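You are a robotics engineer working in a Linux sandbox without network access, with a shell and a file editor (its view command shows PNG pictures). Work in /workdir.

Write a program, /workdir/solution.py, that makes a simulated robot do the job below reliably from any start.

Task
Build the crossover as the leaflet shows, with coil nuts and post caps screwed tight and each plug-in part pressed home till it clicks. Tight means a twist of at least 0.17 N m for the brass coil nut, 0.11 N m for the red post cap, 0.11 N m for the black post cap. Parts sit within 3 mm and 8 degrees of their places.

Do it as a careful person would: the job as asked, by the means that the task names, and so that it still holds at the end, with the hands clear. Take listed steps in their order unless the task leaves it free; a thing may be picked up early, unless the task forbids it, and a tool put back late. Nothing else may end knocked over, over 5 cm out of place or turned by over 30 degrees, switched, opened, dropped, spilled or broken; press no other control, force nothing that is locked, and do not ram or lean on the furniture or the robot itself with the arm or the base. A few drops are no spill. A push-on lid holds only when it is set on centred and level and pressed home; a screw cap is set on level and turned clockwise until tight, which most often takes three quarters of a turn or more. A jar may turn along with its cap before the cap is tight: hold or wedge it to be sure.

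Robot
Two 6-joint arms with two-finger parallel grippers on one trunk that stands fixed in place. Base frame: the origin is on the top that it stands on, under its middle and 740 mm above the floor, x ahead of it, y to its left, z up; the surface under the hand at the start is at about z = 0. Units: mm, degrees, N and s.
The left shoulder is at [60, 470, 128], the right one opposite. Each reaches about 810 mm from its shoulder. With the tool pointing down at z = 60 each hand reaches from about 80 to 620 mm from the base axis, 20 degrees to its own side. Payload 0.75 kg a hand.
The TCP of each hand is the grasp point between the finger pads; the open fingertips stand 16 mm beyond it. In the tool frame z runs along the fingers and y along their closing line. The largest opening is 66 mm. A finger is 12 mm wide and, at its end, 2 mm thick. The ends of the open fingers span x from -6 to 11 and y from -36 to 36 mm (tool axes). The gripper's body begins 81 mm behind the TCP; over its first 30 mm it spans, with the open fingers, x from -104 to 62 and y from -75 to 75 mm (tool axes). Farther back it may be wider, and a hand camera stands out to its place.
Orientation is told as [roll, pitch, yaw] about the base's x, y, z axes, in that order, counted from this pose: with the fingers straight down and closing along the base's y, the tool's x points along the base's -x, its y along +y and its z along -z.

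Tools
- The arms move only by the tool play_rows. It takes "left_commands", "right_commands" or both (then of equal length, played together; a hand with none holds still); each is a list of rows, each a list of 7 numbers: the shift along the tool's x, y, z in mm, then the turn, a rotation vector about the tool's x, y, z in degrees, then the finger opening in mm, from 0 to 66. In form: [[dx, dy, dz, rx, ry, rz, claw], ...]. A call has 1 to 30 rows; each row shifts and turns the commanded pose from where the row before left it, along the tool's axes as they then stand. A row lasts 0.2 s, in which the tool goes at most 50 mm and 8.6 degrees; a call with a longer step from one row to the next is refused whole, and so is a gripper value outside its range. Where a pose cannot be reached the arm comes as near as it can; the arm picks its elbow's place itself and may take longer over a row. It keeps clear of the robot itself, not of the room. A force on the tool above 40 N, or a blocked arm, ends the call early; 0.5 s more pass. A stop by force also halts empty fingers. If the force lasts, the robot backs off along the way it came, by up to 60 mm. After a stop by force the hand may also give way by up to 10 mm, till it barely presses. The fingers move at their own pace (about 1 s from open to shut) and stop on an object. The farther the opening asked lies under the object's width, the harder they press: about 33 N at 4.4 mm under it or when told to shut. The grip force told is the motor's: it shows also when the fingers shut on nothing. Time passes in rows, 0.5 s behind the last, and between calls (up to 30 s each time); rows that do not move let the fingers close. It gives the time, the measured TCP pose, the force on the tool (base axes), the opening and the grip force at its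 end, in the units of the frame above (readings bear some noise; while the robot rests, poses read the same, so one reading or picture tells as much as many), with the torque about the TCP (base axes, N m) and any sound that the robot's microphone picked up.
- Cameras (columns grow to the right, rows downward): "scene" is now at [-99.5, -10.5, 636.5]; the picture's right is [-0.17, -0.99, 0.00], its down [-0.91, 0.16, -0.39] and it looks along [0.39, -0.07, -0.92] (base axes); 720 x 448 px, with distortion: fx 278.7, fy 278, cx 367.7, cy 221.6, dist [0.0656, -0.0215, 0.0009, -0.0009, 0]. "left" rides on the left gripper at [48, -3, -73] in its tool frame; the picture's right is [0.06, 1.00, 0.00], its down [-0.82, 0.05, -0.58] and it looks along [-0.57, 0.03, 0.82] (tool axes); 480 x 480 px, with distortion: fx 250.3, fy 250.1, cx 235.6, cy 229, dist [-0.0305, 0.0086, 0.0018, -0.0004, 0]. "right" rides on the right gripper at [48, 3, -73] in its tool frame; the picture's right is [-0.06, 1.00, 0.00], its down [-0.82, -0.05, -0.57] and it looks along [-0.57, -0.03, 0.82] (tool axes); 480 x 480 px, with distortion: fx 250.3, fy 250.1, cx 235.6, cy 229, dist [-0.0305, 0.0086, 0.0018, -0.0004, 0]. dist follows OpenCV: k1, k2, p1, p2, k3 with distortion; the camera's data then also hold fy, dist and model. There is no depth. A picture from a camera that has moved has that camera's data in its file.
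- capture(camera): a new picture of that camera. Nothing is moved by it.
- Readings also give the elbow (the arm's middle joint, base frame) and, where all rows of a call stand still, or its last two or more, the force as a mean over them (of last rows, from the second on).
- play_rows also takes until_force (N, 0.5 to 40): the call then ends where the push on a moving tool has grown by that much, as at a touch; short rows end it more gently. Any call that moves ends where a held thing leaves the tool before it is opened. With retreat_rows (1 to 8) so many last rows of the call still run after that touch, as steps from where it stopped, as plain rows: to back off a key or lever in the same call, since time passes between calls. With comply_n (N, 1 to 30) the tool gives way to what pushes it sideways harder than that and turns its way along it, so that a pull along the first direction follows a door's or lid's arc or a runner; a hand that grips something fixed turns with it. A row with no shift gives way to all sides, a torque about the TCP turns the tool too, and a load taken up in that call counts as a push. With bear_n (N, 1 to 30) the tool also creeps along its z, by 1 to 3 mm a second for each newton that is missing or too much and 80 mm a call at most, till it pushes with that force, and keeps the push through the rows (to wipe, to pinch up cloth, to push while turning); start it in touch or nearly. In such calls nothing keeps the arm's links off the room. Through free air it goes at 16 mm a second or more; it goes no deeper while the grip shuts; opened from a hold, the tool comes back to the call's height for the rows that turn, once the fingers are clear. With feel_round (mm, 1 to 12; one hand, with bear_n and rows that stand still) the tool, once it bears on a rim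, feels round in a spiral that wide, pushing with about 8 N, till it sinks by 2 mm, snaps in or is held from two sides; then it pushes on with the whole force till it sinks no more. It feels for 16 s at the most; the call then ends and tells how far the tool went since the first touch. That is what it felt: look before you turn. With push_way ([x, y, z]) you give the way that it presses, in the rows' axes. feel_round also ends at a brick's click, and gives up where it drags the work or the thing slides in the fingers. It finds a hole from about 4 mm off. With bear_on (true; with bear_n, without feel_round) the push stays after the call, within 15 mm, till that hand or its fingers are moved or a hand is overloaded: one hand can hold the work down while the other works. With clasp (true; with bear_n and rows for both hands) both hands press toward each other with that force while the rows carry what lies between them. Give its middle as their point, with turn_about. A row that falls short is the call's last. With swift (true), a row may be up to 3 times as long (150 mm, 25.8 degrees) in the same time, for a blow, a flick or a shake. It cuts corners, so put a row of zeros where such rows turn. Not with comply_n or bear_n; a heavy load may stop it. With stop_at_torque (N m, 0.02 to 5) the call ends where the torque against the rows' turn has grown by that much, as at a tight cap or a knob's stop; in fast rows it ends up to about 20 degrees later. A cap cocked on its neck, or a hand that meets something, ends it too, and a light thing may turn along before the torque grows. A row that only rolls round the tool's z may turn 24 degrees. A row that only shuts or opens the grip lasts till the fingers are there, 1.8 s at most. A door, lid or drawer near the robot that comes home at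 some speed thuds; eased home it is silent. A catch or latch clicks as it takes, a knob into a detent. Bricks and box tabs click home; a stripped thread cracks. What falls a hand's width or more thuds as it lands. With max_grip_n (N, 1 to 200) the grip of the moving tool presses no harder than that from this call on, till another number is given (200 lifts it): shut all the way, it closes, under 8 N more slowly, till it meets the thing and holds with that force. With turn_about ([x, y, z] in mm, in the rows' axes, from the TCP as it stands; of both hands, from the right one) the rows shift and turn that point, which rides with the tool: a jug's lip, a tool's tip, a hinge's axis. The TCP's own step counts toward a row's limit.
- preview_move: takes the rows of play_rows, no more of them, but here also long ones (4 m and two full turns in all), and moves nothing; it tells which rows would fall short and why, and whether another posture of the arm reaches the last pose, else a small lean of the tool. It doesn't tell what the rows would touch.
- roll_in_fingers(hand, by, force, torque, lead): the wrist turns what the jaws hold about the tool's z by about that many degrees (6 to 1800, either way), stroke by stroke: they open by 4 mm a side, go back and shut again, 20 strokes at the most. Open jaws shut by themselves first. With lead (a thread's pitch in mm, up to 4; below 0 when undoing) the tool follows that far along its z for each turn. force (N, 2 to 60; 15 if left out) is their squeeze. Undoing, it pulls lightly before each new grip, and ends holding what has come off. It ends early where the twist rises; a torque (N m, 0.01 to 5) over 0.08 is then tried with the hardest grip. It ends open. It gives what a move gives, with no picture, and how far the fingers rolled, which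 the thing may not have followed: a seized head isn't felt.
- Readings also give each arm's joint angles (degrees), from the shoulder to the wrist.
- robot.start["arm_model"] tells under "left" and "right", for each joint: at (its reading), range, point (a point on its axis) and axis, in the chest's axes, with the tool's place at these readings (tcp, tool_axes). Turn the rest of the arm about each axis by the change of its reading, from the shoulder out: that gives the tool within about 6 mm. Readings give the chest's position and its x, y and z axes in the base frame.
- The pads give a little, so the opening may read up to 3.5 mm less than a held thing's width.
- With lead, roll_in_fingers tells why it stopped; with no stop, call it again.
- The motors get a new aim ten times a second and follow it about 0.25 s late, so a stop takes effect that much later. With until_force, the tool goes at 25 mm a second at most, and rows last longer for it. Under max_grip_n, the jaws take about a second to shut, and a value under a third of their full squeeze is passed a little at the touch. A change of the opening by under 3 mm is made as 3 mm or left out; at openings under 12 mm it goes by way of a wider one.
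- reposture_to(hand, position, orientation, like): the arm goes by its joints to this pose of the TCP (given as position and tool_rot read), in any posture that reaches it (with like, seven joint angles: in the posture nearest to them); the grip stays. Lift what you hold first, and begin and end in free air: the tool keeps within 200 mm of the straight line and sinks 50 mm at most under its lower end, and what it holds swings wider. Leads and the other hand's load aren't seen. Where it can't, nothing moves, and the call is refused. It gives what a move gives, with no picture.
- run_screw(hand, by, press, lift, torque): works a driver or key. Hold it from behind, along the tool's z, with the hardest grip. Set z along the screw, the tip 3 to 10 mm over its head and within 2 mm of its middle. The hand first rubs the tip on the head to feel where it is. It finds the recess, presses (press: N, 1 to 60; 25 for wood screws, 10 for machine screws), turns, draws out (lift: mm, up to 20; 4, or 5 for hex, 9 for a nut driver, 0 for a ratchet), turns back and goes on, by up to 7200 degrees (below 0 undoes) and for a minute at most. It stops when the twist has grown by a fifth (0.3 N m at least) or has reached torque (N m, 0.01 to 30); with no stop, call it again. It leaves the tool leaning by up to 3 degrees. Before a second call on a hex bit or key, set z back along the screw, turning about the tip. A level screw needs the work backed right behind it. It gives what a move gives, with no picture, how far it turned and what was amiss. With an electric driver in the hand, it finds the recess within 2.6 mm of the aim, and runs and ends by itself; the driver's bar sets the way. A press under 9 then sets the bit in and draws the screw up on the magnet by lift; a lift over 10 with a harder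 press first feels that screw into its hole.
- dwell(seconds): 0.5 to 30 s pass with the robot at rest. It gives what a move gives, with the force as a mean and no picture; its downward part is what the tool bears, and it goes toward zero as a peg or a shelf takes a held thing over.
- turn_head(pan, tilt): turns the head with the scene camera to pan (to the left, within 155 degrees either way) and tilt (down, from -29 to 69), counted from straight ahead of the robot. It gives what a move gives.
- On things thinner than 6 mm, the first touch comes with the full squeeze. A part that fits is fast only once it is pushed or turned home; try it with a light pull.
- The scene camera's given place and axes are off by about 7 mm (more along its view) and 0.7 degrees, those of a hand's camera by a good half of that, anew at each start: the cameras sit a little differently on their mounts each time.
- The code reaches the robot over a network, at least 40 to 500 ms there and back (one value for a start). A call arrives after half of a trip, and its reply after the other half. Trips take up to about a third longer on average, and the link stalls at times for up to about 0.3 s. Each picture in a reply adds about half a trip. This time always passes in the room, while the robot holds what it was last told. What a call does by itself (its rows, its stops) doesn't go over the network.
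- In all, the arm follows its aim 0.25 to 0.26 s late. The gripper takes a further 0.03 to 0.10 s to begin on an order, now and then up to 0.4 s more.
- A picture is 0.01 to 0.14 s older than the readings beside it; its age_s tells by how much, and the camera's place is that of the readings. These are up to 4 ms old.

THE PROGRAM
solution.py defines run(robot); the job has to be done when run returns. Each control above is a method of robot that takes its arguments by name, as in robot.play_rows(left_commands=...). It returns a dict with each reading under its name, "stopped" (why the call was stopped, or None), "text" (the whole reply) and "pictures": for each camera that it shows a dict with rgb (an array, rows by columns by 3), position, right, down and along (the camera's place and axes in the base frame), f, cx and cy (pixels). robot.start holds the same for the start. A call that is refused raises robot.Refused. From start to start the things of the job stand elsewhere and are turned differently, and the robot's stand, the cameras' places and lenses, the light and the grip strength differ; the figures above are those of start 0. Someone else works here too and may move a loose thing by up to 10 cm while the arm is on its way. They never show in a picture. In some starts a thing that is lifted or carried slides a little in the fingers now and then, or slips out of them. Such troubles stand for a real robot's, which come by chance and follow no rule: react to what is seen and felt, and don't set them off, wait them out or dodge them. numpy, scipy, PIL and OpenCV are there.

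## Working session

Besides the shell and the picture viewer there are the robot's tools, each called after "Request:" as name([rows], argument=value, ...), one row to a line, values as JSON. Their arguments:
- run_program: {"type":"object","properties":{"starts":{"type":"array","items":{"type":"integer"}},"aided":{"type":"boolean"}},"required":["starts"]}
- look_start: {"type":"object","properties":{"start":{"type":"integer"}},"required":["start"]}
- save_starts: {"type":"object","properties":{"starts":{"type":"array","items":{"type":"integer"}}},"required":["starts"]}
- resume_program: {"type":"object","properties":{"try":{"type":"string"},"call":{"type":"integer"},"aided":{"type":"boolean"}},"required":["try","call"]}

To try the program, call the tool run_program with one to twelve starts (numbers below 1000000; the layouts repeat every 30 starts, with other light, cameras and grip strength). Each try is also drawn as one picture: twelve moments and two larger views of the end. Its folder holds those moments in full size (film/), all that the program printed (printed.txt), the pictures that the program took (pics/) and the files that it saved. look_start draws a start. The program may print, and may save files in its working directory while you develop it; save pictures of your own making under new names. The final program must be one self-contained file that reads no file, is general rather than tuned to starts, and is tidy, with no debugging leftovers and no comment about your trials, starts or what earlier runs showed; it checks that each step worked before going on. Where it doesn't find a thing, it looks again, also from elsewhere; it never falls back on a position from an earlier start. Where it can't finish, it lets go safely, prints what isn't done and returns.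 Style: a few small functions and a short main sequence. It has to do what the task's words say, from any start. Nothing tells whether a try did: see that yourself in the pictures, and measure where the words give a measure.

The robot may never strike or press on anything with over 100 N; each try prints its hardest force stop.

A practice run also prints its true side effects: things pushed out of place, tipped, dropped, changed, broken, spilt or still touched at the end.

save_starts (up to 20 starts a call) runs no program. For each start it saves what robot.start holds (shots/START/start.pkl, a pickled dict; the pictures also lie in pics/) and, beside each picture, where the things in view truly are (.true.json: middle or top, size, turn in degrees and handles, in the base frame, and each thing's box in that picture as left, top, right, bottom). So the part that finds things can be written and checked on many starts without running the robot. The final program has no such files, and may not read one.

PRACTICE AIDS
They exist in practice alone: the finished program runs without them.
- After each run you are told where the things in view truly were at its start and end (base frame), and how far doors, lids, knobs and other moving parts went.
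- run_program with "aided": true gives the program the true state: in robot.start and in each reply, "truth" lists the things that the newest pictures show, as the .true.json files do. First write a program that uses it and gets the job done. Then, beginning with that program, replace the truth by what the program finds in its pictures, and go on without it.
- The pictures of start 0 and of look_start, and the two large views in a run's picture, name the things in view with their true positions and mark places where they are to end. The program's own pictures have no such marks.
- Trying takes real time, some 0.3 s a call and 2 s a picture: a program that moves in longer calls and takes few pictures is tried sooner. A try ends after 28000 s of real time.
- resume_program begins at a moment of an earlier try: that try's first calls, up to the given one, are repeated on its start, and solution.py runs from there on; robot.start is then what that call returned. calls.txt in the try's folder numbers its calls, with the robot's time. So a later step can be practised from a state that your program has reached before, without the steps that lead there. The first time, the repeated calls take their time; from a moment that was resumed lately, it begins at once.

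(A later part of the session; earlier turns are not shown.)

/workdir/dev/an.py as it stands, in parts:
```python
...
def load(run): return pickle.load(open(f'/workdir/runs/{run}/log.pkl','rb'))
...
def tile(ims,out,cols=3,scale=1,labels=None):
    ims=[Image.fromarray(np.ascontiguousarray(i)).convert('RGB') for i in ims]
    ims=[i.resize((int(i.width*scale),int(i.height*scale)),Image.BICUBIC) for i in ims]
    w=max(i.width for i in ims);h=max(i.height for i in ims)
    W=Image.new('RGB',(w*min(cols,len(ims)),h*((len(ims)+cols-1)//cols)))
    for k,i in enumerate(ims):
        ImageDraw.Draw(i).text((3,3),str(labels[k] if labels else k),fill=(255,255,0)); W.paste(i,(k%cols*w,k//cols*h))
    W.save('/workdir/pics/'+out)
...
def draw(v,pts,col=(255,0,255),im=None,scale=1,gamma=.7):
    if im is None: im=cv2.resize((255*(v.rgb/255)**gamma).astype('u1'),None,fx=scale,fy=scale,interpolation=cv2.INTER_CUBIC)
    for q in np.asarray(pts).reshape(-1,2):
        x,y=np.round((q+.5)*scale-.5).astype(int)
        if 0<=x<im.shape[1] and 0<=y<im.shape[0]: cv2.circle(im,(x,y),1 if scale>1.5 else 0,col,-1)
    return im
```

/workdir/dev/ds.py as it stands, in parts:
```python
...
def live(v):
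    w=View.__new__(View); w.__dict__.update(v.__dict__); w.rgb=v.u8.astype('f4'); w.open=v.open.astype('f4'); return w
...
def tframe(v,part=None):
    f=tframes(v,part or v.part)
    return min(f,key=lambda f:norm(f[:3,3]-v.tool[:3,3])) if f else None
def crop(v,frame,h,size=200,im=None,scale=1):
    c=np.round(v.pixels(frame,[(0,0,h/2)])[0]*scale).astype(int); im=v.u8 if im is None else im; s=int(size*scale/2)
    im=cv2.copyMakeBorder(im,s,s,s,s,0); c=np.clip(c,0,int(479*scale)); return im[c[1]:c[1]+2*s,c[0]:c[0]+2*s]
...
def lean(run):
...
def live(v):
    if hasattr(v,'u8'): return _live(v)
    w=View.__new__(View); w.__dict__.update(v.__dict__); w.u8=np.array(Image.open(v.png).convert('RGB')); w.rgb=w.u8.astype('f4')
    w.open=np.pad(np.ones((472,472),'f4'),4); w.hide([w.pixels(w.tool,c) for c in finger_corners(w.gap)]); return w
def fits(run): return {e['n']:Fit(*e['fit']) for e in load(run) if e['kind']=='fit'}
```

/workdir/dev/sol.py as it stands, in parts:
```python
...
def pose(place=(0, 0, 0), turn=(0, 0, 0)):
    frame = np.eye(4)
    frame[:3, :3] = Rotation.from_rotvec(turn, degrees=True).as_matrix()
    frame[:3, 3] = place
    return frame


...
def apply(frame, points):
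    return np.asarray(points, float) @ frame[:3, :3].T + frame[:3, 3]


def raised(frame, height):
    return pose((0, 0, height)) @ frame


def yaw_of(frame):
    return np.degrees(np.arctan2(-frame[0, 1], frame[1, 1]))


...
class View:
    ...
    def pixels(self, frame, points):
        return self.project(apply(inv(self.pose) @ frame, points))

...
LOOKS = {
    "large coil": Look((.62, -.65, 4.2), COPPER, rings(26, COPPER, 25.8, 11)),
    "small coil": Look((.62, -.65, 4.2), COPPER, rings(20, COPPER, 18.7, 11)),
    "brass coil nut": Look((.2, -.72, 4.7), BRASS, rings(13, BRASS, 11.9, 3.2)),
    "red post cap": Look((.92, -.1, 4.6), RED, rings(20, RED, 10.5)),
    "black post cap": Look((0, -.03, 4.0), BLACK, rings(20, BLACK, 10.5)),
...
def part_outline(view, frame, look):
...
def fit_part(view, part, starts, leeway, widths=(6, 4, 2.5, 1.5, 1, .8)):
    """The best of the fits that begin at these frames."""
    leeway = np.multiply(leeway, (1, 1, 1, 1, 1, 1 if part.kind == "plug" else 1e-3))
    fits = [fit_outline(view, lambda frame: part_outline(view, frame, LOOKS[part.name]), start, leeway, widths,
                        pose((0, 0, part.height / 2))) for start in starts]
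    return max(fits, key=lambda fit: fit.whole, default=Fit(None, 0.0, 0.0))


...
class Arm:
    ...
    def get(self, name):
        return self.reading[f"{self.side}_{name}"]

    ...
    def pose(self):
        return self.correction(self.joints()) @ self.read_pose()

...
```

```bash
cd /workdir/dev; time (python3 m2.py 028_start4 028_start45 028_start38 027_start9 027_start15 & python3 m2.py 028_start33 028_start52 028_start35 027_start8 027_start4; wait); cat > m3.py <<'E'
import pickle,numpy as np,glob
np.set_printoptions(precision=2,suppress=True,linewidth=200)
for f in sorted(glob.glob('chain_*.pkl')):
    C=pickle.load(open(f,'rb'))
    for s in('left','right'):
        G=[c for c in C if c['side']==s and c.get('go')]; line=[]
        for j in (0,1,2,3,4,5):
            # consecutive moves of opposite direction: half the difference of the lag
            v=[]
            for a,b in zip(G,G[1:]):
                da,db=a['q'][j]-a['q0'][j],b['q'][j]-b['q0'][j]
                if b['n']-a['n']<=2 and da*db<0 and min(abs(da),abs(db))>.15 and abs(db)<10 and 'travel' not in a['stage']+b['stage']:
                    v.append(((b['lead']-b['q'])[j]-(a['lead']-a['q'])[j])*np.sign(db)/2)
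            line.append('%5.2f±%.2f(%2d)'%(np.median(v),np.std(v),len(v)) if len(v)>1 else '      -       ')
        print(f[6:-4].ljust(12),s[0],*line)
E
python3 m3.py
```

```text
027_start15  l  0.02±0.09( 6)  1.09±0.05( 4)  0.28±0.07( 8) -0.03±0.15(11)  0.04±0.03( 4) -0.02±0.12(17)
027_start15  r  0.00±0.07( 3)  1.12±0.06( 3)  0.21±0.17( 9) -0.01±0.17(11) -0.05±0.10( 6) -0.01±0.04(13)
027_start4   l  0.03±0.08(12)  0.90±0.16(10)  0.34±0.08( 7)  0.11±0.16( 8)  0.01±0.04( 6) -0.03±0.16(20)
027_start4   r       -         1.24±0.08( 3)  0.16±0.18( 6)  0.19±0.17( 4) -0.06±0.11( 5)  0.04±0.05( 3)
027_start8   l  0.05±0.17( 4)  1.09±0.04( 4)  0.28±0.17(16) -0.02±0.09(16) -0.00±0.06(19) -0.06±0.17(14)
027_start8   r  0.07±0.06( 6)  0.94±0.14( 8)  0.30±0.23(19) -0.04±0.11(18) -0.05±0.11(29)  0.04±0.09(21)
027_start9   l  0.07±0.08( 5)  0.96±0.21( 5)  0.27±0.08(12) -0.02±0.10(16)  0.01±0.13(11)  0.01±0.08(12)
027_start9   r       -         0.93±0.17( 6)  0.25±0.15(37) -0.05±0.10(21) -0.06±0.11(24) -0.01±0.11(32)
028_start33  l  0.04±0.04( 4)  0.90±0.15( 5)  0.19±0.08(14) -0.03±0.13(14) -0.01±0.05(12) -0.02±0.07(21)
028_start33  r       -         1.04±0.18( 9)  0.21±0.15(22) -0.03±0.13(14) -0.01±0.08(24)  0.04±0.08(12)
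028_start35  l  0.08±0.04( 3)  0.93±0.21( 8)  0.27±0.04( 9)  0.00±0.10(14) -0.05±0.06(19)  0.08±0.06(12)
028_start35  r  0.07±0.02( 2)  0.91±0.29(13)  0.18±0.24(73) -0.02±0.10(23) -0.06±0.16(52)  0.02±0.07(52)
028_start38  l  0.04±0.12( 9)  0.91±0.24( 5)  0.19±0.11(16) -0.02±0.12(13) -0.06±0.08(25)  0.02±0.12(14)
028_start38  r  0.03±0.04( 4)  1.03±0.19(11)  0.21±0.23(21) -0.02±0.10(22) -0.07±0.12(27)  0.03±0.10(22)
028_start4   l  0.01±0.09(13)  0.84±0.14(12)  0.32±0.11(19) -0.02±0.13(17) -0.03±0.05(10)  0.00±0.12(25)
028_start4   r  0.05±0.03( 5)  0.85±0.16(13)  0.17±0.21(42) -0.05±0.17(17) -0.02±0.13(34)  0.01±0.05(31)
028_start45  l  0.10±0.12( 6)  1.04±0.20( 6)  0.24±0.13( 5)  0.00±0.08(14) -0.01±0.01( 2)  0.06±0.11(14)
028_start45  r  0.07±0.05(12)  0.86±0.15(26)  0.18±0.21(97) -0.01±0.11(31) -0.05±0.14(87)  0.03±0.09(68)
028_start52  l  0.10±0.07( 6)  0.79±0.25( 4)  0.19±0.11(25) -0.00±0.10(10) -0.03±0.11(13)  0.08±0.06(11)
028_start52  r  0.05±0.05(28)  0.80±0.08(70)  0.33±0.14(44) -0.07±0.07(57)  0.01±0.10(62)  0.05±0.09(87)
real	0m23.363s
user	0m46.079s
sys	0m0.104s
```

```bash
cd /workdir/dev; cat > m4.py <<'E'
import pickle,numpy as np,sys
np.set_printoptions(precision=2,suppress=True,linewidth=220,sign=' ',floatmode='fixed')
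run,a,b=sys.argv[1],int(sys.argv[2]),int(sys.argv[3])
for c in pickle.load(open(f'chain_{run}.pkl','rb')):
    if a<=c['n']<=b and 'q' in c:
        print(c['n'],c['stage'][-14:].rjust(14),c['side'][0],'dq',(c['q']-c['q0'])[[0,1,2,4]],'lead-q',(c['lead']-c['q'])[[0,1,2,4]] if c['go'] else ' '*25,'end-q',(c['end']-c['q'])[[0,1,2,4,5]],'q',c['q'][[1,2]],'%.0f'%c['reach'])
E
python3 m4.py 028_start4 261 274; python3 m4.py 028_start4 327 332;  python3 m4.py 028_start35 600 612; python3 m4.py 028_start45 389 408
```

```text
261 _down/withdraw l dq [ 0.07 -3.52 -2.87  6.72] lead-q [-0.15 -1.11 -0.40 -0.23] end-q [-0.12 -0.20 -0.05 -0.29 -1.68] q [ 18.51  93.79] 436
262 k/grasp/travel l dq [-29.65 -35.65  26.12   9.26] lead-q [-0.64  0.36 -0.14 -0.17] end-q [-0.64  0.36 -0.14 -0.17 -1.90] q [-17.14 119.90] 268
263 k/grasp/travel r dq [ 32.70  64.40 -77.94  14.74] lead-q [ 0.02  0.11  0.65 -0.40] end-q [ 0.02  0.36  0.30 -0.36  0.10] q [ 48.18  39.73] 567
265     pick/grasp r dq [ 0.26  1.35  6.63 -7.26] lead-q [ 0.05  0.51  0.67 -0.49] end-q [-0.06 -0.40  0.34 -0.46 -0.06] q [ 49.53  46.36] 567
266     pick/grasp r dq [-0.08  0.03  0.74 -0.62] lead-q [-0.18 -1.84  0.10 -0.01] end-q [-0.07 -0.94 -0.28  0.05 -0.12] q [ 49.56  47.10] 566
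267     pick/grasp r dq [-0.08 -0.18 -0.89  0.48] lead-q [-0.10 -2.20 -0.04 -0.13] end-q [-0.03 -1.28  0.30 -0.17 -0.15] q [ 49.38  46.22] 568
268     pick/grasp r dq [ 0.02 -0.69  1.28 -0.56] lead-q [-0.03 -1.91 -0.41  0.35] end-q [-0.04 -1.01 -0.78  0.37  0.10] q [ 48.69  47.50] 566
269     pick/grasp r dq [-0.01 -0.03 -0.65  0.36] lead-q [-0.03 -0.94 -1.04  0.37] end-q [-0.03 -0.98 -0.69  0.32 -0.07] q [ 48.66  46.84] 567
271     pick/grasp r dq [-0.01 -0.04  1.35 -1.63] lead-q [-0.00  0.59  0.02 -0.43] end-q [-0.02 -0.32 -0.31 -0.39 -0.03] q [ 48.62  48.20] 567
272     pick/grasp r dq [ 0.00  0.11  0.27 -0.70] lead-q [ 0.02  0.88 -0.19 -0.05] end-q [-0.00 -0.03 -0.52 -0.02 -0.15] q [ 48.73  48.47] 568
273     pick/grasp r dq [-0.02  0.09 -0.06 -0.12] lead-q [ 0.04  1.11 -0.94  0.25] end-q [ 0.02  0.20 -0.56  0.19  0.10] q [ 48.83  48.41] 569
274     pick/grasp r dq [ 0.01  0.15 -0.30  0.37] lead-q [ 0.07  1.25 -0.67  0.04] end-q [ 0.04  0.34 -0.32 -0.02  0.21] q [ 48.97  48.11] 569
327     pick/grasp r dq [ 0.01 -0.03  0.08 -0.05] lead-q                           end-q [-0.01  0.11 -0.91  0.29 -0.05] q [ 48.94  49.21] 567
328           pick r dq [ 0.01 -0.14 -1.80  2.35] lead-q [-0.05 -1.45 -1.22  0.42] end-q [-0.05 -0.56 -0.85  0.37 -0.12] q [ 48.80  47.41] 566
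329 e/carry/travel r dq [-10.29 -26.04  38.42 -12.05] lead-q [-0.25 -0.72 -0.64  0.23] end-q [-0.25 -0.72 -0.64  0.23 -0.43] q [ 22.76  85.83] 457
331         engage r dq [-0.34  0.14  0.85 -2.63] lead-q [-0.23  1.03 -0.04  0.06] end-q [-0.13  0.13 -0.39  0.10 -0.30] q [ 22.90  86.68] 462
601     pick/grasp r dq [ 0.00  3.03  2.55 -5.76] lead-q [ 0.75  0.49  0.70 -0.37] end-q [ 0.67 -0.42  0.34 -0.32  2.70] q [   3.68  123.61] 330
602     pick/grasp r dq [-0.02  0.19 -0.18 -0.02] lead-q [ 0.86  0.42  0.45 -0.44] end-q [ 0.78 -0.49  0.51 -0.39  2.65] q [   3.87  123.43] 331
603     pick/grasp r dq [ 0.16 -0.05  0.07 -0.09] lead-q [ 0.83 -0.45  0.89 -0.43] end-q [ 0.72 -0.44  0.53 -0.38  2.75] q [   3.82  123.50] 331
605     pick/grasp r dq [-0.02 -0.02  0.00  0.02] lead-q                           end-q [ 0.74 -0.41  0.53 -0.40  2.76] q [   3.80  123.51] 330
606           pick r dq [-0.12 -1.73 -1.68  3.37] lead-q [ 0.87 -1.79  0.28 -0.06] end-q [ 0.86 -0.89  0.64 -0.11  2.81] q [   2.07  121.83] 332
607 e/carry/travel r dq [ 29.37  41.57 -76.82  28.12] lead-q [ 0.15  1.55 -2.45  0.99] end-q [ 0.15  1.55 -2.45  0.99  1.58] q [ 43.64  45.02] 586
609         engage r dq [ 0.60  9.03 -6.94  4.49] lead-q [-0.26  2.09 -3.36  1.40] end-q [-0.36  1.16 -2.91  1.31  0.88] q [ 52.67  38.07] 588
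611 engage/slip_in r dq [-0.09 -0.42  0.45 -0.75] lead-q [-0.65 -0.04 -1.33  0.59] end-q [-0.56  0.90 -1.76  0.68  1.03] q [ 52.25  38.53] 590
612 engage/slip_in r dq [-0.15 -0.53  1.43 -0.94] lead-q [-0.71  0.21 -2.31  1.42] end-q [-0.62  1.14 -2.74  1.51  1.16] q [ 51.72  39.96] 589
390  search/travel r dq [ -8.28  10.06 -10.13   1.72] lead-q [ 0.82  0.01  0.24 -0.23] end-q [ 0.82  0.01  0.24 -0.23  2.18] q [ -0.06 108.41] 326
392 k/grasp/travel r dq [ -5.30 -11.29  20.63 -16.71] lead-q [ 1.30  0.17  1.04 -0.41] end-q [ 1.34 -0.73  0.67 -0.35  3.10] q [-11.35 129.04] 271
394     pick/grasp r dq [-0.07  0.03  0.84 -1.65] lead-q [ 1.48  0.04  1.24 -0.52] end-q [ 1.46 -0.67  0.88 -0.46  3.23] q [-11.33 129.88] 272
396     pick/grasp r dq [  0.12   6.04   5.24 -11.42] lead-q [ 1.27  0.36  0.86 -0.11] end-q [ 1.19 -0.56  0.51 -0.05  3.59] q [ -5.29 135.12] 271
398     pick/grasp r dq [-0.06  0.04 -0.07  0.10] lead-q                           end-q [ 1.25 -0.60  0.58 -0.15  3.51] q [ -5.25 135.04] 271
399           pick r dq [ 0.20 -2.53 -1.41  3.37] lead-q [ 1.07 -1.51  0.09  0.37] end-q [ 1.04 -0.60  0.45  0.31  2.83] q [ -7.78 133.63] 272
400 e/carry/travel r dq [ 30.83  52.09 -89.88  35.43] lead-q [ 0.11  0.37 -0.31 -0.00] end-q [ 0.11  0.37 -0.31 -0.00  1.40] q [ 44.31  43.76] 571
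402         engage r dq [ 0.23  4.19  1.77 -2.50] lead-q [-0.05  0.96  0.34 -0.44] end-q [-0.11  0.05  0.01 -0.41  1.32] q [ 48.50  45.52] 570
404 engage/slip_in r dq [-0.26 -0.45  2.00 -2.06] lead-q [-0.13 -0.75 -0.08  0.04] end-q [-0.04  0.15 -0.46  0.10  1.21] q [ 48.05  47.53] 570
405 engage/slip_in r dq [-0.00  0.01 -0.66  0.64] lead-q [ 0.02  0.42 -0.66  0.01] end-q [-0.02  0.16 -0.30 -0.04  1.07] q [ 48.06  46.86] 571
406 engage/slip_in r dq [-0.01 -0.16  0.96 -0.99] lead-q                           end-q [-0.03  2.02  0.60 -0.63  0.79] q [ 47.90  47.83] 571
407 engage/slip_in r dq [ 0.01 -0.09  0.03 -0.08] lead-q                           end-q [-0.07  0.23 -0.16 -0.16  1.02] q [ 47.81  47.86] 571
408 engage/slip_in r dq [-0.03  1.24 -2.62  2.11] lead-q [ 0.04  0.04  0.72 -0.76] end-q [ 0.01 -0.87  1.10 -0.82  1.37] q [ 49.06  45.24] 572
```

```bash
cd /workdir/dev; cat > m5.py <<'E'
import pickle,numpy as np,glob
np.set_printoptions(precision=2,suppress=True,linewidth=200)
D={1:[],2:[],0:[]}
for f in sorted(glob.glob('chain_*.pkl')):
    C=pickle.load(open(f,'rb'))
    for s in('left','right'):
        G=[c for c in C if c['side']==s]
        for j in D:
            last=None
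            for c in G:
                if c.get('stop') or 'travel' in c['stage'] or abs(c['q']-c['q0'])[[0,1,2]].max()>12 or abs(c['q']-c['q0'])[5]>20: last=None; continue
                if not c['go']: continue
                d=c['q'][j]-c['q0'][j]
                if abs(d)<(.3 if j else .15): continue
                lag=(c['lead']-c['q'])[j]
                if last and last[0]*d<0: D[j].append((c['reach'],(lag-last[1])*np.sign(d)/2,abs(d),f+s))
                last=(d,lag)
for j in D:
    a=np.array([x[:3] for x in D[j]]); print('joint',j)
    for lo in range(200,600,50):
        m=(a[:,0]>=lo)&(a[:,0]<lo+50)
        if m.sum()>2: print('  ',lo,m.sum(),np.percentile(a[m,1],[10,50,90]))
E
python3 m5.py
```

```text
joint 1
   200 26 [0.61 0.77 0.87]
   250 110 [0.66 0.79 0.91]
   300 46 [0.78 0.92 1.04]
   350 36 [0.84 0.99 1.2 ]
   400 46 [0.86 1.04 1.21]
   450 42 [0.89 1.07 1.22]
   500 43 [0.85 1.14 1.27]
   550 54 [0.78 0.98 1.2 ]
joint 2
   200 12 [0.27 0.44 0.53]
   250 85 [0.29 0.41 0.6 ]
   300 45 [0.22 0.39 0.54]
   350 44 [0.24 0.39 0.58]
   400 51 [0.16 0.33 0.48]
   450 86 [0.14 0.28 0.52]
   500 108 [0.05 0.24 0.54]
   550 183 [-0.12  0.19  0.43]
joint 0
   200 20 [-0.11 -0.    0.08]
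   250 73 [-0.05  0.06  0.13]
   300 22 [-0.06  0.02  0.09]
   350 6 [-0.02  0.02  0.13]
   400 17 [0.01 0.06 0.14]
   450 33 [0.01 0.06 0.13]
   500 15 [0.01 0.06 0.17]
   550 23 [0.04 0.11 0.2 ]
```

```bash
cd /workdir; for r in runs/027_* runs/028_*; do echo -n "$r: "; grep -E "slip_in|engage |went wrong|MARK" $r/printed.txt | awk '/MARK/{printf " %s:",substr($2,1,3)} /slip_in.*False/{printf "x"} /slip_in.*True/{printf "o"} /went wrong/{printf "!"} END{print ""}'; done; awk '/MARK C3plug/,/MARK R2plug/' runs/028_start35/printed.txt | grep -v stay | cut -c1-170 | head -80
```

```text
runs/027_start15:  L1c:o L2c:o L1t:o L2t:o IN+:o IN-:o C1p:
runs/027_start4:  L1c:o L2c:o L1t:o L2t:
runs/027_start8:  L1c:o L2c:o L1t:o L2t:o IN+:o IN-:o C1p:o C2p:xo C3p:o R1p:o R2p:o F1p:o
runs/027_start9:  L1c:o L2c:o L1t:o L2t:o IN+:o IN-:o C1p:o C2p:o C3p:o R1p:o R2p:o F1p:xo
runs/028_start33:  L1c:o L2c:o L1t:o L2t:!o IN+:o IN-:o C1p:o C2p:xo C3p:o R1p:o R2p:o F1p:o
runs/028_start35:  L1c:o L2c:o L1t:o L2t:o IN+:o IN-:o C1p:x!oo C2p:o C3p:!o!oo R1p:!oo R2p:o F1p:o
runs/028_start38:  L1c:o L2c:o L1t:o L2t:o IN+:o IN-:!o C1p:!oo C2p:o C3p:o R1p:o R2p:!!!!!!!!
runs/028_start4:  L1c:o L2c:o L1t:o L2t:!!!!xo IN+:o IN-:o C1p:o C2p:xo C3p:o R1p:o R2p:o F1p:o
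runs/028_start45:  L1c:o L2c:o L1t:o L2t:o IN+:o IN-:o C1p:xxxxxxxxxxx!oxxxxxxxxxxxx!oxxx!oo C2p:o C3p:o R1p:o R2p:o F1p:o
runs/028_start52:  L1c:o L2c:o L1t:!!o L2t:o IN+:o IN-:o C1p:xxxxxxxxxxxx!xxxxxxxxxxxx!xxxxxxxxxxxoxxxxxxo C2p:o C3p:o R1p:o R2p:xo F1p:o
MARK C3plug 593 t=1083
[595]          search whole 0.82 err [-0.1 -1.1 -0.3] yaw 0 tilt 0
[595]     search yellow capacitor/C3 -> r [ 333.6 -283.4   19.     0.     0.    95. ]
[597]          refit whole 0.81 err [-0.3 -0.1 -0.3] yaw -1 tilt 0
[600]          refit whole 0.82 err [-0.4 -0.5 -0.1] yaw -1 tilt 0
[604]          refit whole 0.83 err [-0.6 -0.5  0.5] yaw -1 tilt 0
[605]      grasp r yellow capacitor/C3 -> None [   1.2    0.    21.8   -0.  -177.    -0. ]
[608]          sight whole 0.61 slide [-0.1  0.   0.3  0.   0.1  0. ] held err [-0.3  0.8  0.1] yaw -0 tilt 6 gap 15.0
[610]          sight whole 0.55 slide [ 0.5  0.  -0.7  0.  -0.4  0. ] held err [ 0.2  0.2 -0.1] yaw -0 tilt 1 gap 15.0
A step went wrong: something is under the right hand.
[617]          sight whole 0.60 slide [-0.2  0.   0.7  0.  -0.5  0. ] held err [-0.5  0.3  0.5] yaw -0 tilt 1 gap 15.0
[620]        press 3 off [-1.22 -0.51 -1.65] F [2.5, 3.2, 3.1]
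[620]       slip_in r -> True
[621]        press 2 off [-1.1  -0.31 -0.25] F [1.3, 0.7, 10.0]
[625]      set_down r yellow capacitor/C3 -> None
[628]     free_hands yellow capacitor/C3 -> None
[632]          search whole 0.83 err [ 0.6 -1.1 -0.5] yaw 0 tilt 0
[632]     search yellow capacitor/C3 -> r [ 333.4 -284.4   19.     0.     0.    94.3]
[634]          refit whole 0.80 err [ 0.4  0.1 -0.2] yaw 0 tilt 0
[636]          refit whole 0.82 err [ 0.2  0.2 -0.1] yaw -0 tilt 0
[644]          refit whole 0.82 err [ 0.2 -0.   0.5] yaw 1 tilt 0
[645]      grasp r yellow capacitor/C3 -> None [   0.2    0.    19.5   -0.  -177.1   -0. ]
[648]          sight whole 0.59 slide [ 0.3  0.   0.3  0.  -0.3  0. ] held err [ 0.   0.4 -0.4] yaw -1 tilt 6 gap 14.7
[650]          sight whole 0.52 slide [ 0.5  0.  -0.1  0.  -0.5  0. ] held err [-0.5  0.2 -0. ] yaw 0 tilt 1 gap 14.7
A step went wrong: something is under the right hand.
[663]          sight whole 0.57 slide [ 0.1  0.   0.5  0.  -0.4  0. ] held err [-0.4 -0.4  0.2] yaw 0 tilt 2 gap 14.7
[671]        press 3 off [-0.28 -0.19 -0.59] F [2.3, 3.3, 3.1]
[671]       slip_in r -> True
[672]        press 2 off [-0.33 -0.25 -0.14] F [1.6, 0.4, 7.4]
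[676]      set_down r yellow capacitor/C3 -> None
[679]     free_hands yellow capacitor/C3 -> None
[683]          search whole 0.82 err [ 0.3 -1.1 -1.2] yaw 0 tilt 0
[683]     search yellow capacitor/C3 -> r [ 332.  -284.3   19.     0.     0.    94.2]
[685]          refit whole 0.83 err [-0.2 -0.3 -0.2] yaw -0 tilt 0
[687]          refit whole 0.84 err [-0.5 -0.5 -0.1] yaw -0 tilt 0
[689]          refit whole 0.84 err [-0.1 -0.5  0.6] yaw 0 tilt 0
[690]      grasp r yellow capacitor/C3 -> None [   1.5    0.    21.9   -0.  -176.9   -0. ]
[693]          sight whole 0.58 slide [-0.2  0.   0.7  0.   0.1  0. ] held err [ 0.5  1.2 -0.2] yaw -0 tilt 6 gap 14.7
[695]          sight whole 0.55 slide [ 0.3  0.  -0.1  0.  -0.1  0. ] held err [ 0.2  0.  -0.4] yaw -0 tilt 1 gap 14.7
[706]        press 3 off [-0.14  0.35 -0.98] F [2.6, 5.1, 6.8]
[706]      slip_in r -> True
[706]     engage r yellow capacitor/C3 -> None
[707]        press 6 off [-0.08  0.1   3.11] F [-0.8, -0.6, 14.0]
[708]      ** click_home ['heard: snap']
[708]        press 10 off [ 0.13  0.37 -0.86] F [3.0, 4.6, 18.0]
[711]    install yellow capacitor/C3 -> True
MARK R1plug 711 t=1301
[713]          search whole 0.86 err [ 1.1  0.2 -0.4] yaw 0 tilt 0
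[713]     search white resistor/R1 -> r [ 388.9 -199.1   19.     0.     0.    94.3]
[715]          refit whole 0.86 err [-0.   0.1  0.1] yaw 0 tilt 0
[718]          refit whole 0.86 err [0.2 0.4 0.1] yaw 0 tilt 0
[721]          refit whole 0.86 err [ 0.   0.7 -0.3] yaw 1 tilt 0
[722]      grasp r white resistor/R1 -> None [   0.2    0.    19.5   -0.  -179.9   -0. ]
[725]          sight whole 0.69 slide [-0.1  0.  -0.3  0.   0.7  0. ] held err [ 0.5  0.3 -0.3] yaw -0 tilt 1 gap 14.7
[727]          sight whole 0.68 slide [ 0.2  0.  -0.4  0.  -0.2  0. ] held err [-0.1  0.5 -0.4] yaw -0 tilt 1 gap 14.7
A step went wrong: something is under the right hand.
[740]          sight whole 0.70 slide [ 0.   0.  -0.4  0.   0.3  0. ] held err [-0.4  0.5  0.5] yaw 0 tilt 0 gap 14.7
[750]        press 3 off [-0.78 -0.62 -2.62] F [1.8, 1.9, 2.4]
[750]       slip_in r -> True
[751]        press 2 off [-0.61 -0.75 -0.29] F [-0.6, -0.1, 9.6]
[754]      set_down r white resistor/R1 -> None
[757]     free_hands white resistor/R1 -> None
[761]          search whole 0.86 err [ 0.6  0.2 -0.5] yaw 0 tilt 0
[761]     search white resistor/R1 -> r [ 388.4 -199.1   19.     0.     0.    94.4]
[763]          refit whole 0.86 err [-0.3 -0.4  0.1] yaw 0 tilt 0
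[765]          refit whole 0.85 err [-0.4 -0.5  0. ] yaw 0 tilt 0
[767]          refit whole 0.86 err [-0.6  0.1 -0.2] yaw 1 tilt 0
[768]      grasp r white resistor/R1 -> None [ -0.2   0.   20.9   0.  180.    0. ]
[771]          sight whole 0.70 slide [ 0.2  0.  -0.4  0.   0.   0. ] held err [-0.5  0.5 -0.2] yaw 1 tilt 1 gap 14.7
[773]          sight whole 0.70 slide [ 0.6  0.  -0.5  0.  -1.1  0. ] held err [-0.7  0.1  0. ] yaw 0 tilt 1 gap 14.7
[784]        press 3 off [0.39 0.17 0.09] F [-0.6, -2.4, 4.9]
[784]      slip_in r -> True
[784]     engage r white resistor/R1 -> None
[785]        press 6 off [0.19 0.03 2.78] F [1.7, 3.4, 13.1]
[786]      ** click_home ['heard: snap']
[786]        press 10 off [ 0.27  0.12 -1.03] F [2.0, 5.1, 20.1]
[789]    install white resistor/R1 -> True
MARK R2plug 789 t=1442
```

```bash
cd /workdir/dev; cat > m6.py <<'E'
from ds import *
for run in ['028_start45','028_start52','028_start4','028_start38','028_start33','028_start35','027_start8','027_start9']:
    V=lean(run); F=fits(run); k=0
    for v in V:
        if v.part and v.part.name.startswith('blue') and ('refit' in v.tag or 'carry' in v.tag):
            t=tframe(v); k+=1
            if k>4: break
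            h=inv(v.tool)@t; f=inv(v.tool)@F[v.n].frame
            print(run,v.n,v.tag[-12:],'truth in hand: pos',h[:3,3],'yaw %.1f'%np.degrees(np.arctan2(h[0,1],h[1,1])),'fit yaw %.1f'%np.degrees(np.arctan2(f[0,1],f[1,1])),'true yaw',[x['yaw'] for x in v.truth if x['name']==v.part.name])
E
python3 m6.py
```

```text
028_start45 393 /grasp/refit truth in hand: pos [-1.31 -1.4  76.26] yaw 0.3 fit yaw -0.7 true yaw [-98.0]
028_start45 395 /grasp/refit truth in hand: pos [-0.12 -0.09 72.27] yaw 1.1 fit yaw 0.0 true yaw [-98.0]
028_start45 397 /grasp/refit truth in hand: pos [-0.3  -0.78 21.78] yaw 0.9 fit yaw -1.0 true yaw [-98.0]
028_start45 401 /carry/sight truth in hand: pos [ 2.06  0.94 21.28] yaw 6.2 fit yaw 0.9 true yaw [-84.0]
028_start52 483 /grasp/refit truth in hand: pos [-0.86 -4.03 71.93] yaw -0.5 fit yaw -1.2 true yaw [-92.0]
028_start52 485 /grasp/refit truth in hand: pos [ 0.06  1.4  72.75] yaw 1.1 fit yaw -0.5 true yaw [-92.0]
028_start52 488 /grasp/refit truth in hand: pos [-0.21 -0.37 21.44] yaw 1.6 fit yaw 0.8 true yaw [-92.0]
028_start52 492 /carry/sight truth in hand: pos [-0.35 -0.17 21.84] yaw 5.3 fit yaw 1.0 true yaw [-85.0]
028_start4 648 /grasp/refit truth in hand: pos [-1.95 -1.41 76.95] yaw -0.7 fit yaw -2.0 true yaw [-83.0]
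028_start4 650 /grasp/refit truth in hand: pos [-1.28 -0.28 70.33] yaw 1.3 fit yaw 0.2 true yaw [-83.0]
028_start4 652 /grasp/refit truth in hand: pos [ 0.99  0.52 22.71] yaw 1.1 fit yaw 0.0 true yaw [-83.0]
028_start4 656 /carry/sight truth in hand: pos [ 2.84  0.13 21.75] yaw 1.0 fit yaw -0.4 true yaw [-89.0]
028_start38 445 /grasp/refit truth in hand: pos [ 0.81 -1.98 73.32] yaw -0.8 fit yaw -2.1 true yaw [-84.0]
028_start38 448 /grasp/refit truth in hand: pos [-0.89 -0.06 71.03] yaw 1.4 fit yaw -0.4 true yaw [-84.0]
028_start38 452 /grasp/refit truth in hand: pos [-0.64  0.46 22.66] yaw 1.6 fit yaw 0.9 true yaw [-84.0]
028_start38 456 /carry/sight truth in hand: pos [ 0.27  0.07 21.53] yaw 1.9 fit yaw 0.0 true yaw [-88.0]
028_start33 478 /grasp/refit truth in hand: pos [ 0.31 -2.54 74.13] yaw -0.1 fit yaw -1.6 true yaw [-87.0]
028_start33 480 /grasp/refit truth in hand: pos [-0.63  0.09 70.53] yaw 1.7 fit yaw 0.4 true yaw [-87.0]
028_start33 485 /grasp/refit truth in hand: pos [ 0.08  1.   21.9 ] yaw 1.3 fit yaw -0.1 true yaw [-87.0]
028_start33 489 /carry/sight truth in hand: pos [ 0.19 -0.05 21.31] yaw 0.6 fit yaw -0.2 true yaw [-90.0]
028_start35 482 /grasp/refit truth in hand: pos [17.13 -0.55 70.4 ] yaw -0.6 fit yaw -2.1 true yaw [-85.0]
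028_start35 484 /grasp/refit truth in hand: pos [14.53  0.71 68.05] yaw 1.8 fit yaw 0.2 true yaw [-85.0]
028_start35 487 /grasp/refit truth in hand: pos [ 4.55  0.3  21.41] yaw 1.7 fit yaw 0.1 true yaw [-85.0]
028_start35 491 /carry/sight truth in hand: pos [ 5.28  0.46 21.82] yaw 1.2 fit yaw 0.2 true yaw [-89.0]
027_start8 436 /grasp/refit truth in hand: pos [ 2.69  1.85 75.97] yaw -0.3 fit yaw -0.5 true yaw [-84.0]
027_start8 439 /grasp/refit truth in hand: pos [ 0.66 -0.03 70.96] yaw 0.2 fit yaw -1.2 true yaw [-84.0]
027_start8 444 /grasp/refit truth in hand: pos [-0.07  0.45 21.9 ] yaw 1.3 fit yaw 0.4 true yaw [-84.0]
027_start8 448 /carry/sight truth in hand: pos [ 1.6   1.59 20.1 ] yaw 1.2 fit yaw -0.2 true yaw [-89.0]
027_start9 430 /grasp/refit truth in hand: pos [16.83  0.13 74.99] yaw -0.7 fit yaw -1.4 true yaw [-86.0]
027_start9 432 /grasp/refit truth in hand: pos [16.01  0.16 68.83] yaw 0.6 fit yaw -0.3 true yaw [-86.0]
027_start9 437 /grasp/refit truth in hand: pos [ 4.26 -1.51 21.47] yaw 0.8 fit yaw -0.3 true yaw [-86.0]
027_start9 441 /carry/sight truth in hand: pos [ 5.96  1.68 21.  ] yaw 0.7 fit yaw 0.2 true yaw [-89.0]
```

```bash
cd /workdir/dev; cat > m7.py <<'E'
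from ds import *
def cen(held):
    lean=pose((held[0,3],0,held[2,3]),(0,np.degrees(np.arctan2(held[0,2],held[2,2])),0))
    return lean@pose(turn=(0,0,yaw_of(inv(lean)@held)))
ims=[];lab=[]
for run in ['028_start45','028_start52','028_start4','028_start38','028_start33','028_start35','027_start8','027_start9']:
    V=[v for v in lean(run) if v.part and v.part.name.startswith('blue') and 'sight' in v.tag]
    for v in V[:2]+V[2::5]:
        w=live(v); t=tframe(w); p=w.part; frame=w.tool@w.held
        f=fit_part(w,p,[raised(frame,-d)@pose(turn=(0,0,y)) for d in (0,5,10) for y in (-10,0,10)],(.8,.3,3,.2,3,6),(3,2,1.5,1,.8))
        s=w.tool@cen(inv(w.tool)@f.frame); T=[x for x in v.truth if x['name']==p.name][0]
        c=apply(s,(0,0,17.5))-apply(v.W,T['centre'])
        print(run,v.n,'whole %.2f'%f.whole,'yaw err %.1f (was %.1f)'%(yaw_of(s)-yaw_of(t),yaw_of(frame)-yaw_of(t)),'tilt %.1f'%np.degrees(np.arccos(s[2,2])),T['tilt'],'centre err',c)
        if v.n in (403,555,492,861) and len(ims)<4: ims.append(crop(w,s,20,220,draw(w,w.pixels(s,part_outline(w,s,LOOKS[p.name])[:,:3]),scale=2,gamma=.55),2)); lab.append(v.n)
V={v.n:v for v in lean('028_start45')}; F=fits('028_start45')
for n in (540,542,544,549):
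    w=live(V[n]); s=F[n].frame; ims.append(crop(w,s,20,220,draw(w,w.pixels(s,part_outline(w,s,LOOKS[p.name])[:,:3]),scale=2,gamma=.55),2)); lab.append(n)
tile(ims,'t1.png',4,1,lab)
E
python3 m7.py
```

```text
028_start45 401 whole 0.57 yaw err -1.1 (was -6.3) tilt 3.0 3 centre err [0.37 0.37 0.08]
028_start45 403 whole 0.57 yaw err -5.9 (was -6.1) tilt 1.1 1 centre err [-0.34  0.16 -0.44]
028_start45 409 whole 0.56 yaw err -12.3 (was -6.1) tilt 1.2 1 centre err [ 0.09 -0.03 -0.41]
028_start45 462 whole 0.59 yaw err -1.6 (was -6.1) tilt 3.8 4 centre err [-0.41 -0.02  0.24]
028_start45 515 whole 0.58 yaw err -1.5 (was -6.5) tilt 2.2 2 centre err [-0.36  0.65 -0.62]
028_start45 575 whole 0.61 yaw err 14.4 (was 18.5) tilt 0.3 0 centre err [-0.31  0.8  -0.99]
028_start45 635 whole 0.64 yaw err -0.1 (was 18.8) tilt 0.2 0 centre err [-0.7   0.53 -0.92]
028_start45 681 whole 0.62 yaw err 0.7 (was 18.9) tilt 0.5 0 centre err [-0.86  0.29 -0.55]
028_start45 753 whole 0.61 yaw err 0.6 (was 9.6) tilt 2.1 2 centre err [-0.04  0.65 -0.24]
028_start52 492 whole 0.58 yaw err -1.3 (was -5.3) tilt 1.1 1 centre err [-0.47  0.29  0.43]
028_start52 494 whole 0.56 yaw err -6.7 (was -5.0) tilt 1.0 1 centre err [-0.56  0.43 -0.47]
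028_start52 504 whole 0.60 yaw err -1.4 (was -4.2) tilt 1.3 1 centre err [-0.02  0.6  -0.54]
028_start52 562 whole 0.45 yaw err -1.0 (was -5.0) tilt 1.6 5 centre err [-0.42 -0.89  1.88]
028_start52 618 whole 0.54 yaw err -2.5 (was -6.0) tilt 4.1 8 centre err [0.07 0.33 0.48]
028_start52 877 whole 0.60 yaw err -2.2 (was -3.1) tilt 0.7 1 centre err [ 0.16  0.36 -0.12]
028_start52 924 whole 0.60 yaw err -1.9 (was -3.1) tilt 3.3 3 centre err [ 0.08  0.53 -0.29]
028_start4 656 whole 0.60 yaw err -2.5 (was -1.0) tilt 2.4 2 centre err [-0.36  0.54 -0.11]
028_start4 658 whole 0.59 yaw err -1.5 (was -0.9) tilt 1.2 1 centre err [-0.1   0.55 -0.39]
028_start38 456 whole 0.57 yaw err -1.9 (was -2.0) tilt 3.4 3 centre err [-0.69  0.15 -0.37]
028_start38 458 whole 0.59 yaw err -1.7 (was -2.0) tilt 0.9 2 centre err [ 0.14 -0.11 -0.76]
028_start38 465 whole 0.60 yaw err -1.8 (was -1.6) tilt 0.1 1 centre err [-0.96 -0.31  1.21]
028_start33 489 whole 0.62 yaw err -1.5 (was -0.6) tilt 1.1 0 centre err [-0.33  0.59 -0.29]
028_start33 491 whole 0.61 yaw err -1.7 (was -0.5) tilt 1.1 1 centre err [-0.85  0.7  -0.85]
028_start35 491 whole 0.57 yaw err -1.2 (was -1.8) tilt 3.0 3 centre err [-0.24  0.36 -0.22]
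028_start35 493 whole 0.63 yaw err -1.3 (was -1.9) tilt 0.5 1 centre err [-0.32  0.36 -0.57]
028_start35 507 whole 0.61 yaw err -1.2 (was -1.2) tilt 0.2 0 centre err [-0.83  1.09 -0.82]
027_start8 448 whole 0.61 yaw err -2.2 (was -1.6) tilt 6.7 6 centre err [ 0.21  0.13 -0.73]
027_start8 450 whole 0.58 yaw err -1.8 (was -1.2) tilt 1.5 1 centre err [-0.18 -0.39 -1.12]
027_start9 441 whole 0.56 yaw err -1.3 (was -1.8) tilt 6.3 6 centre err [0.52 0.34 0.59]
027_start9 443 whole 0.58 yaw err -0.5 (was -0.7) tilt 0.9 1 centre err [ 0.27  0.52 -0.11]
```

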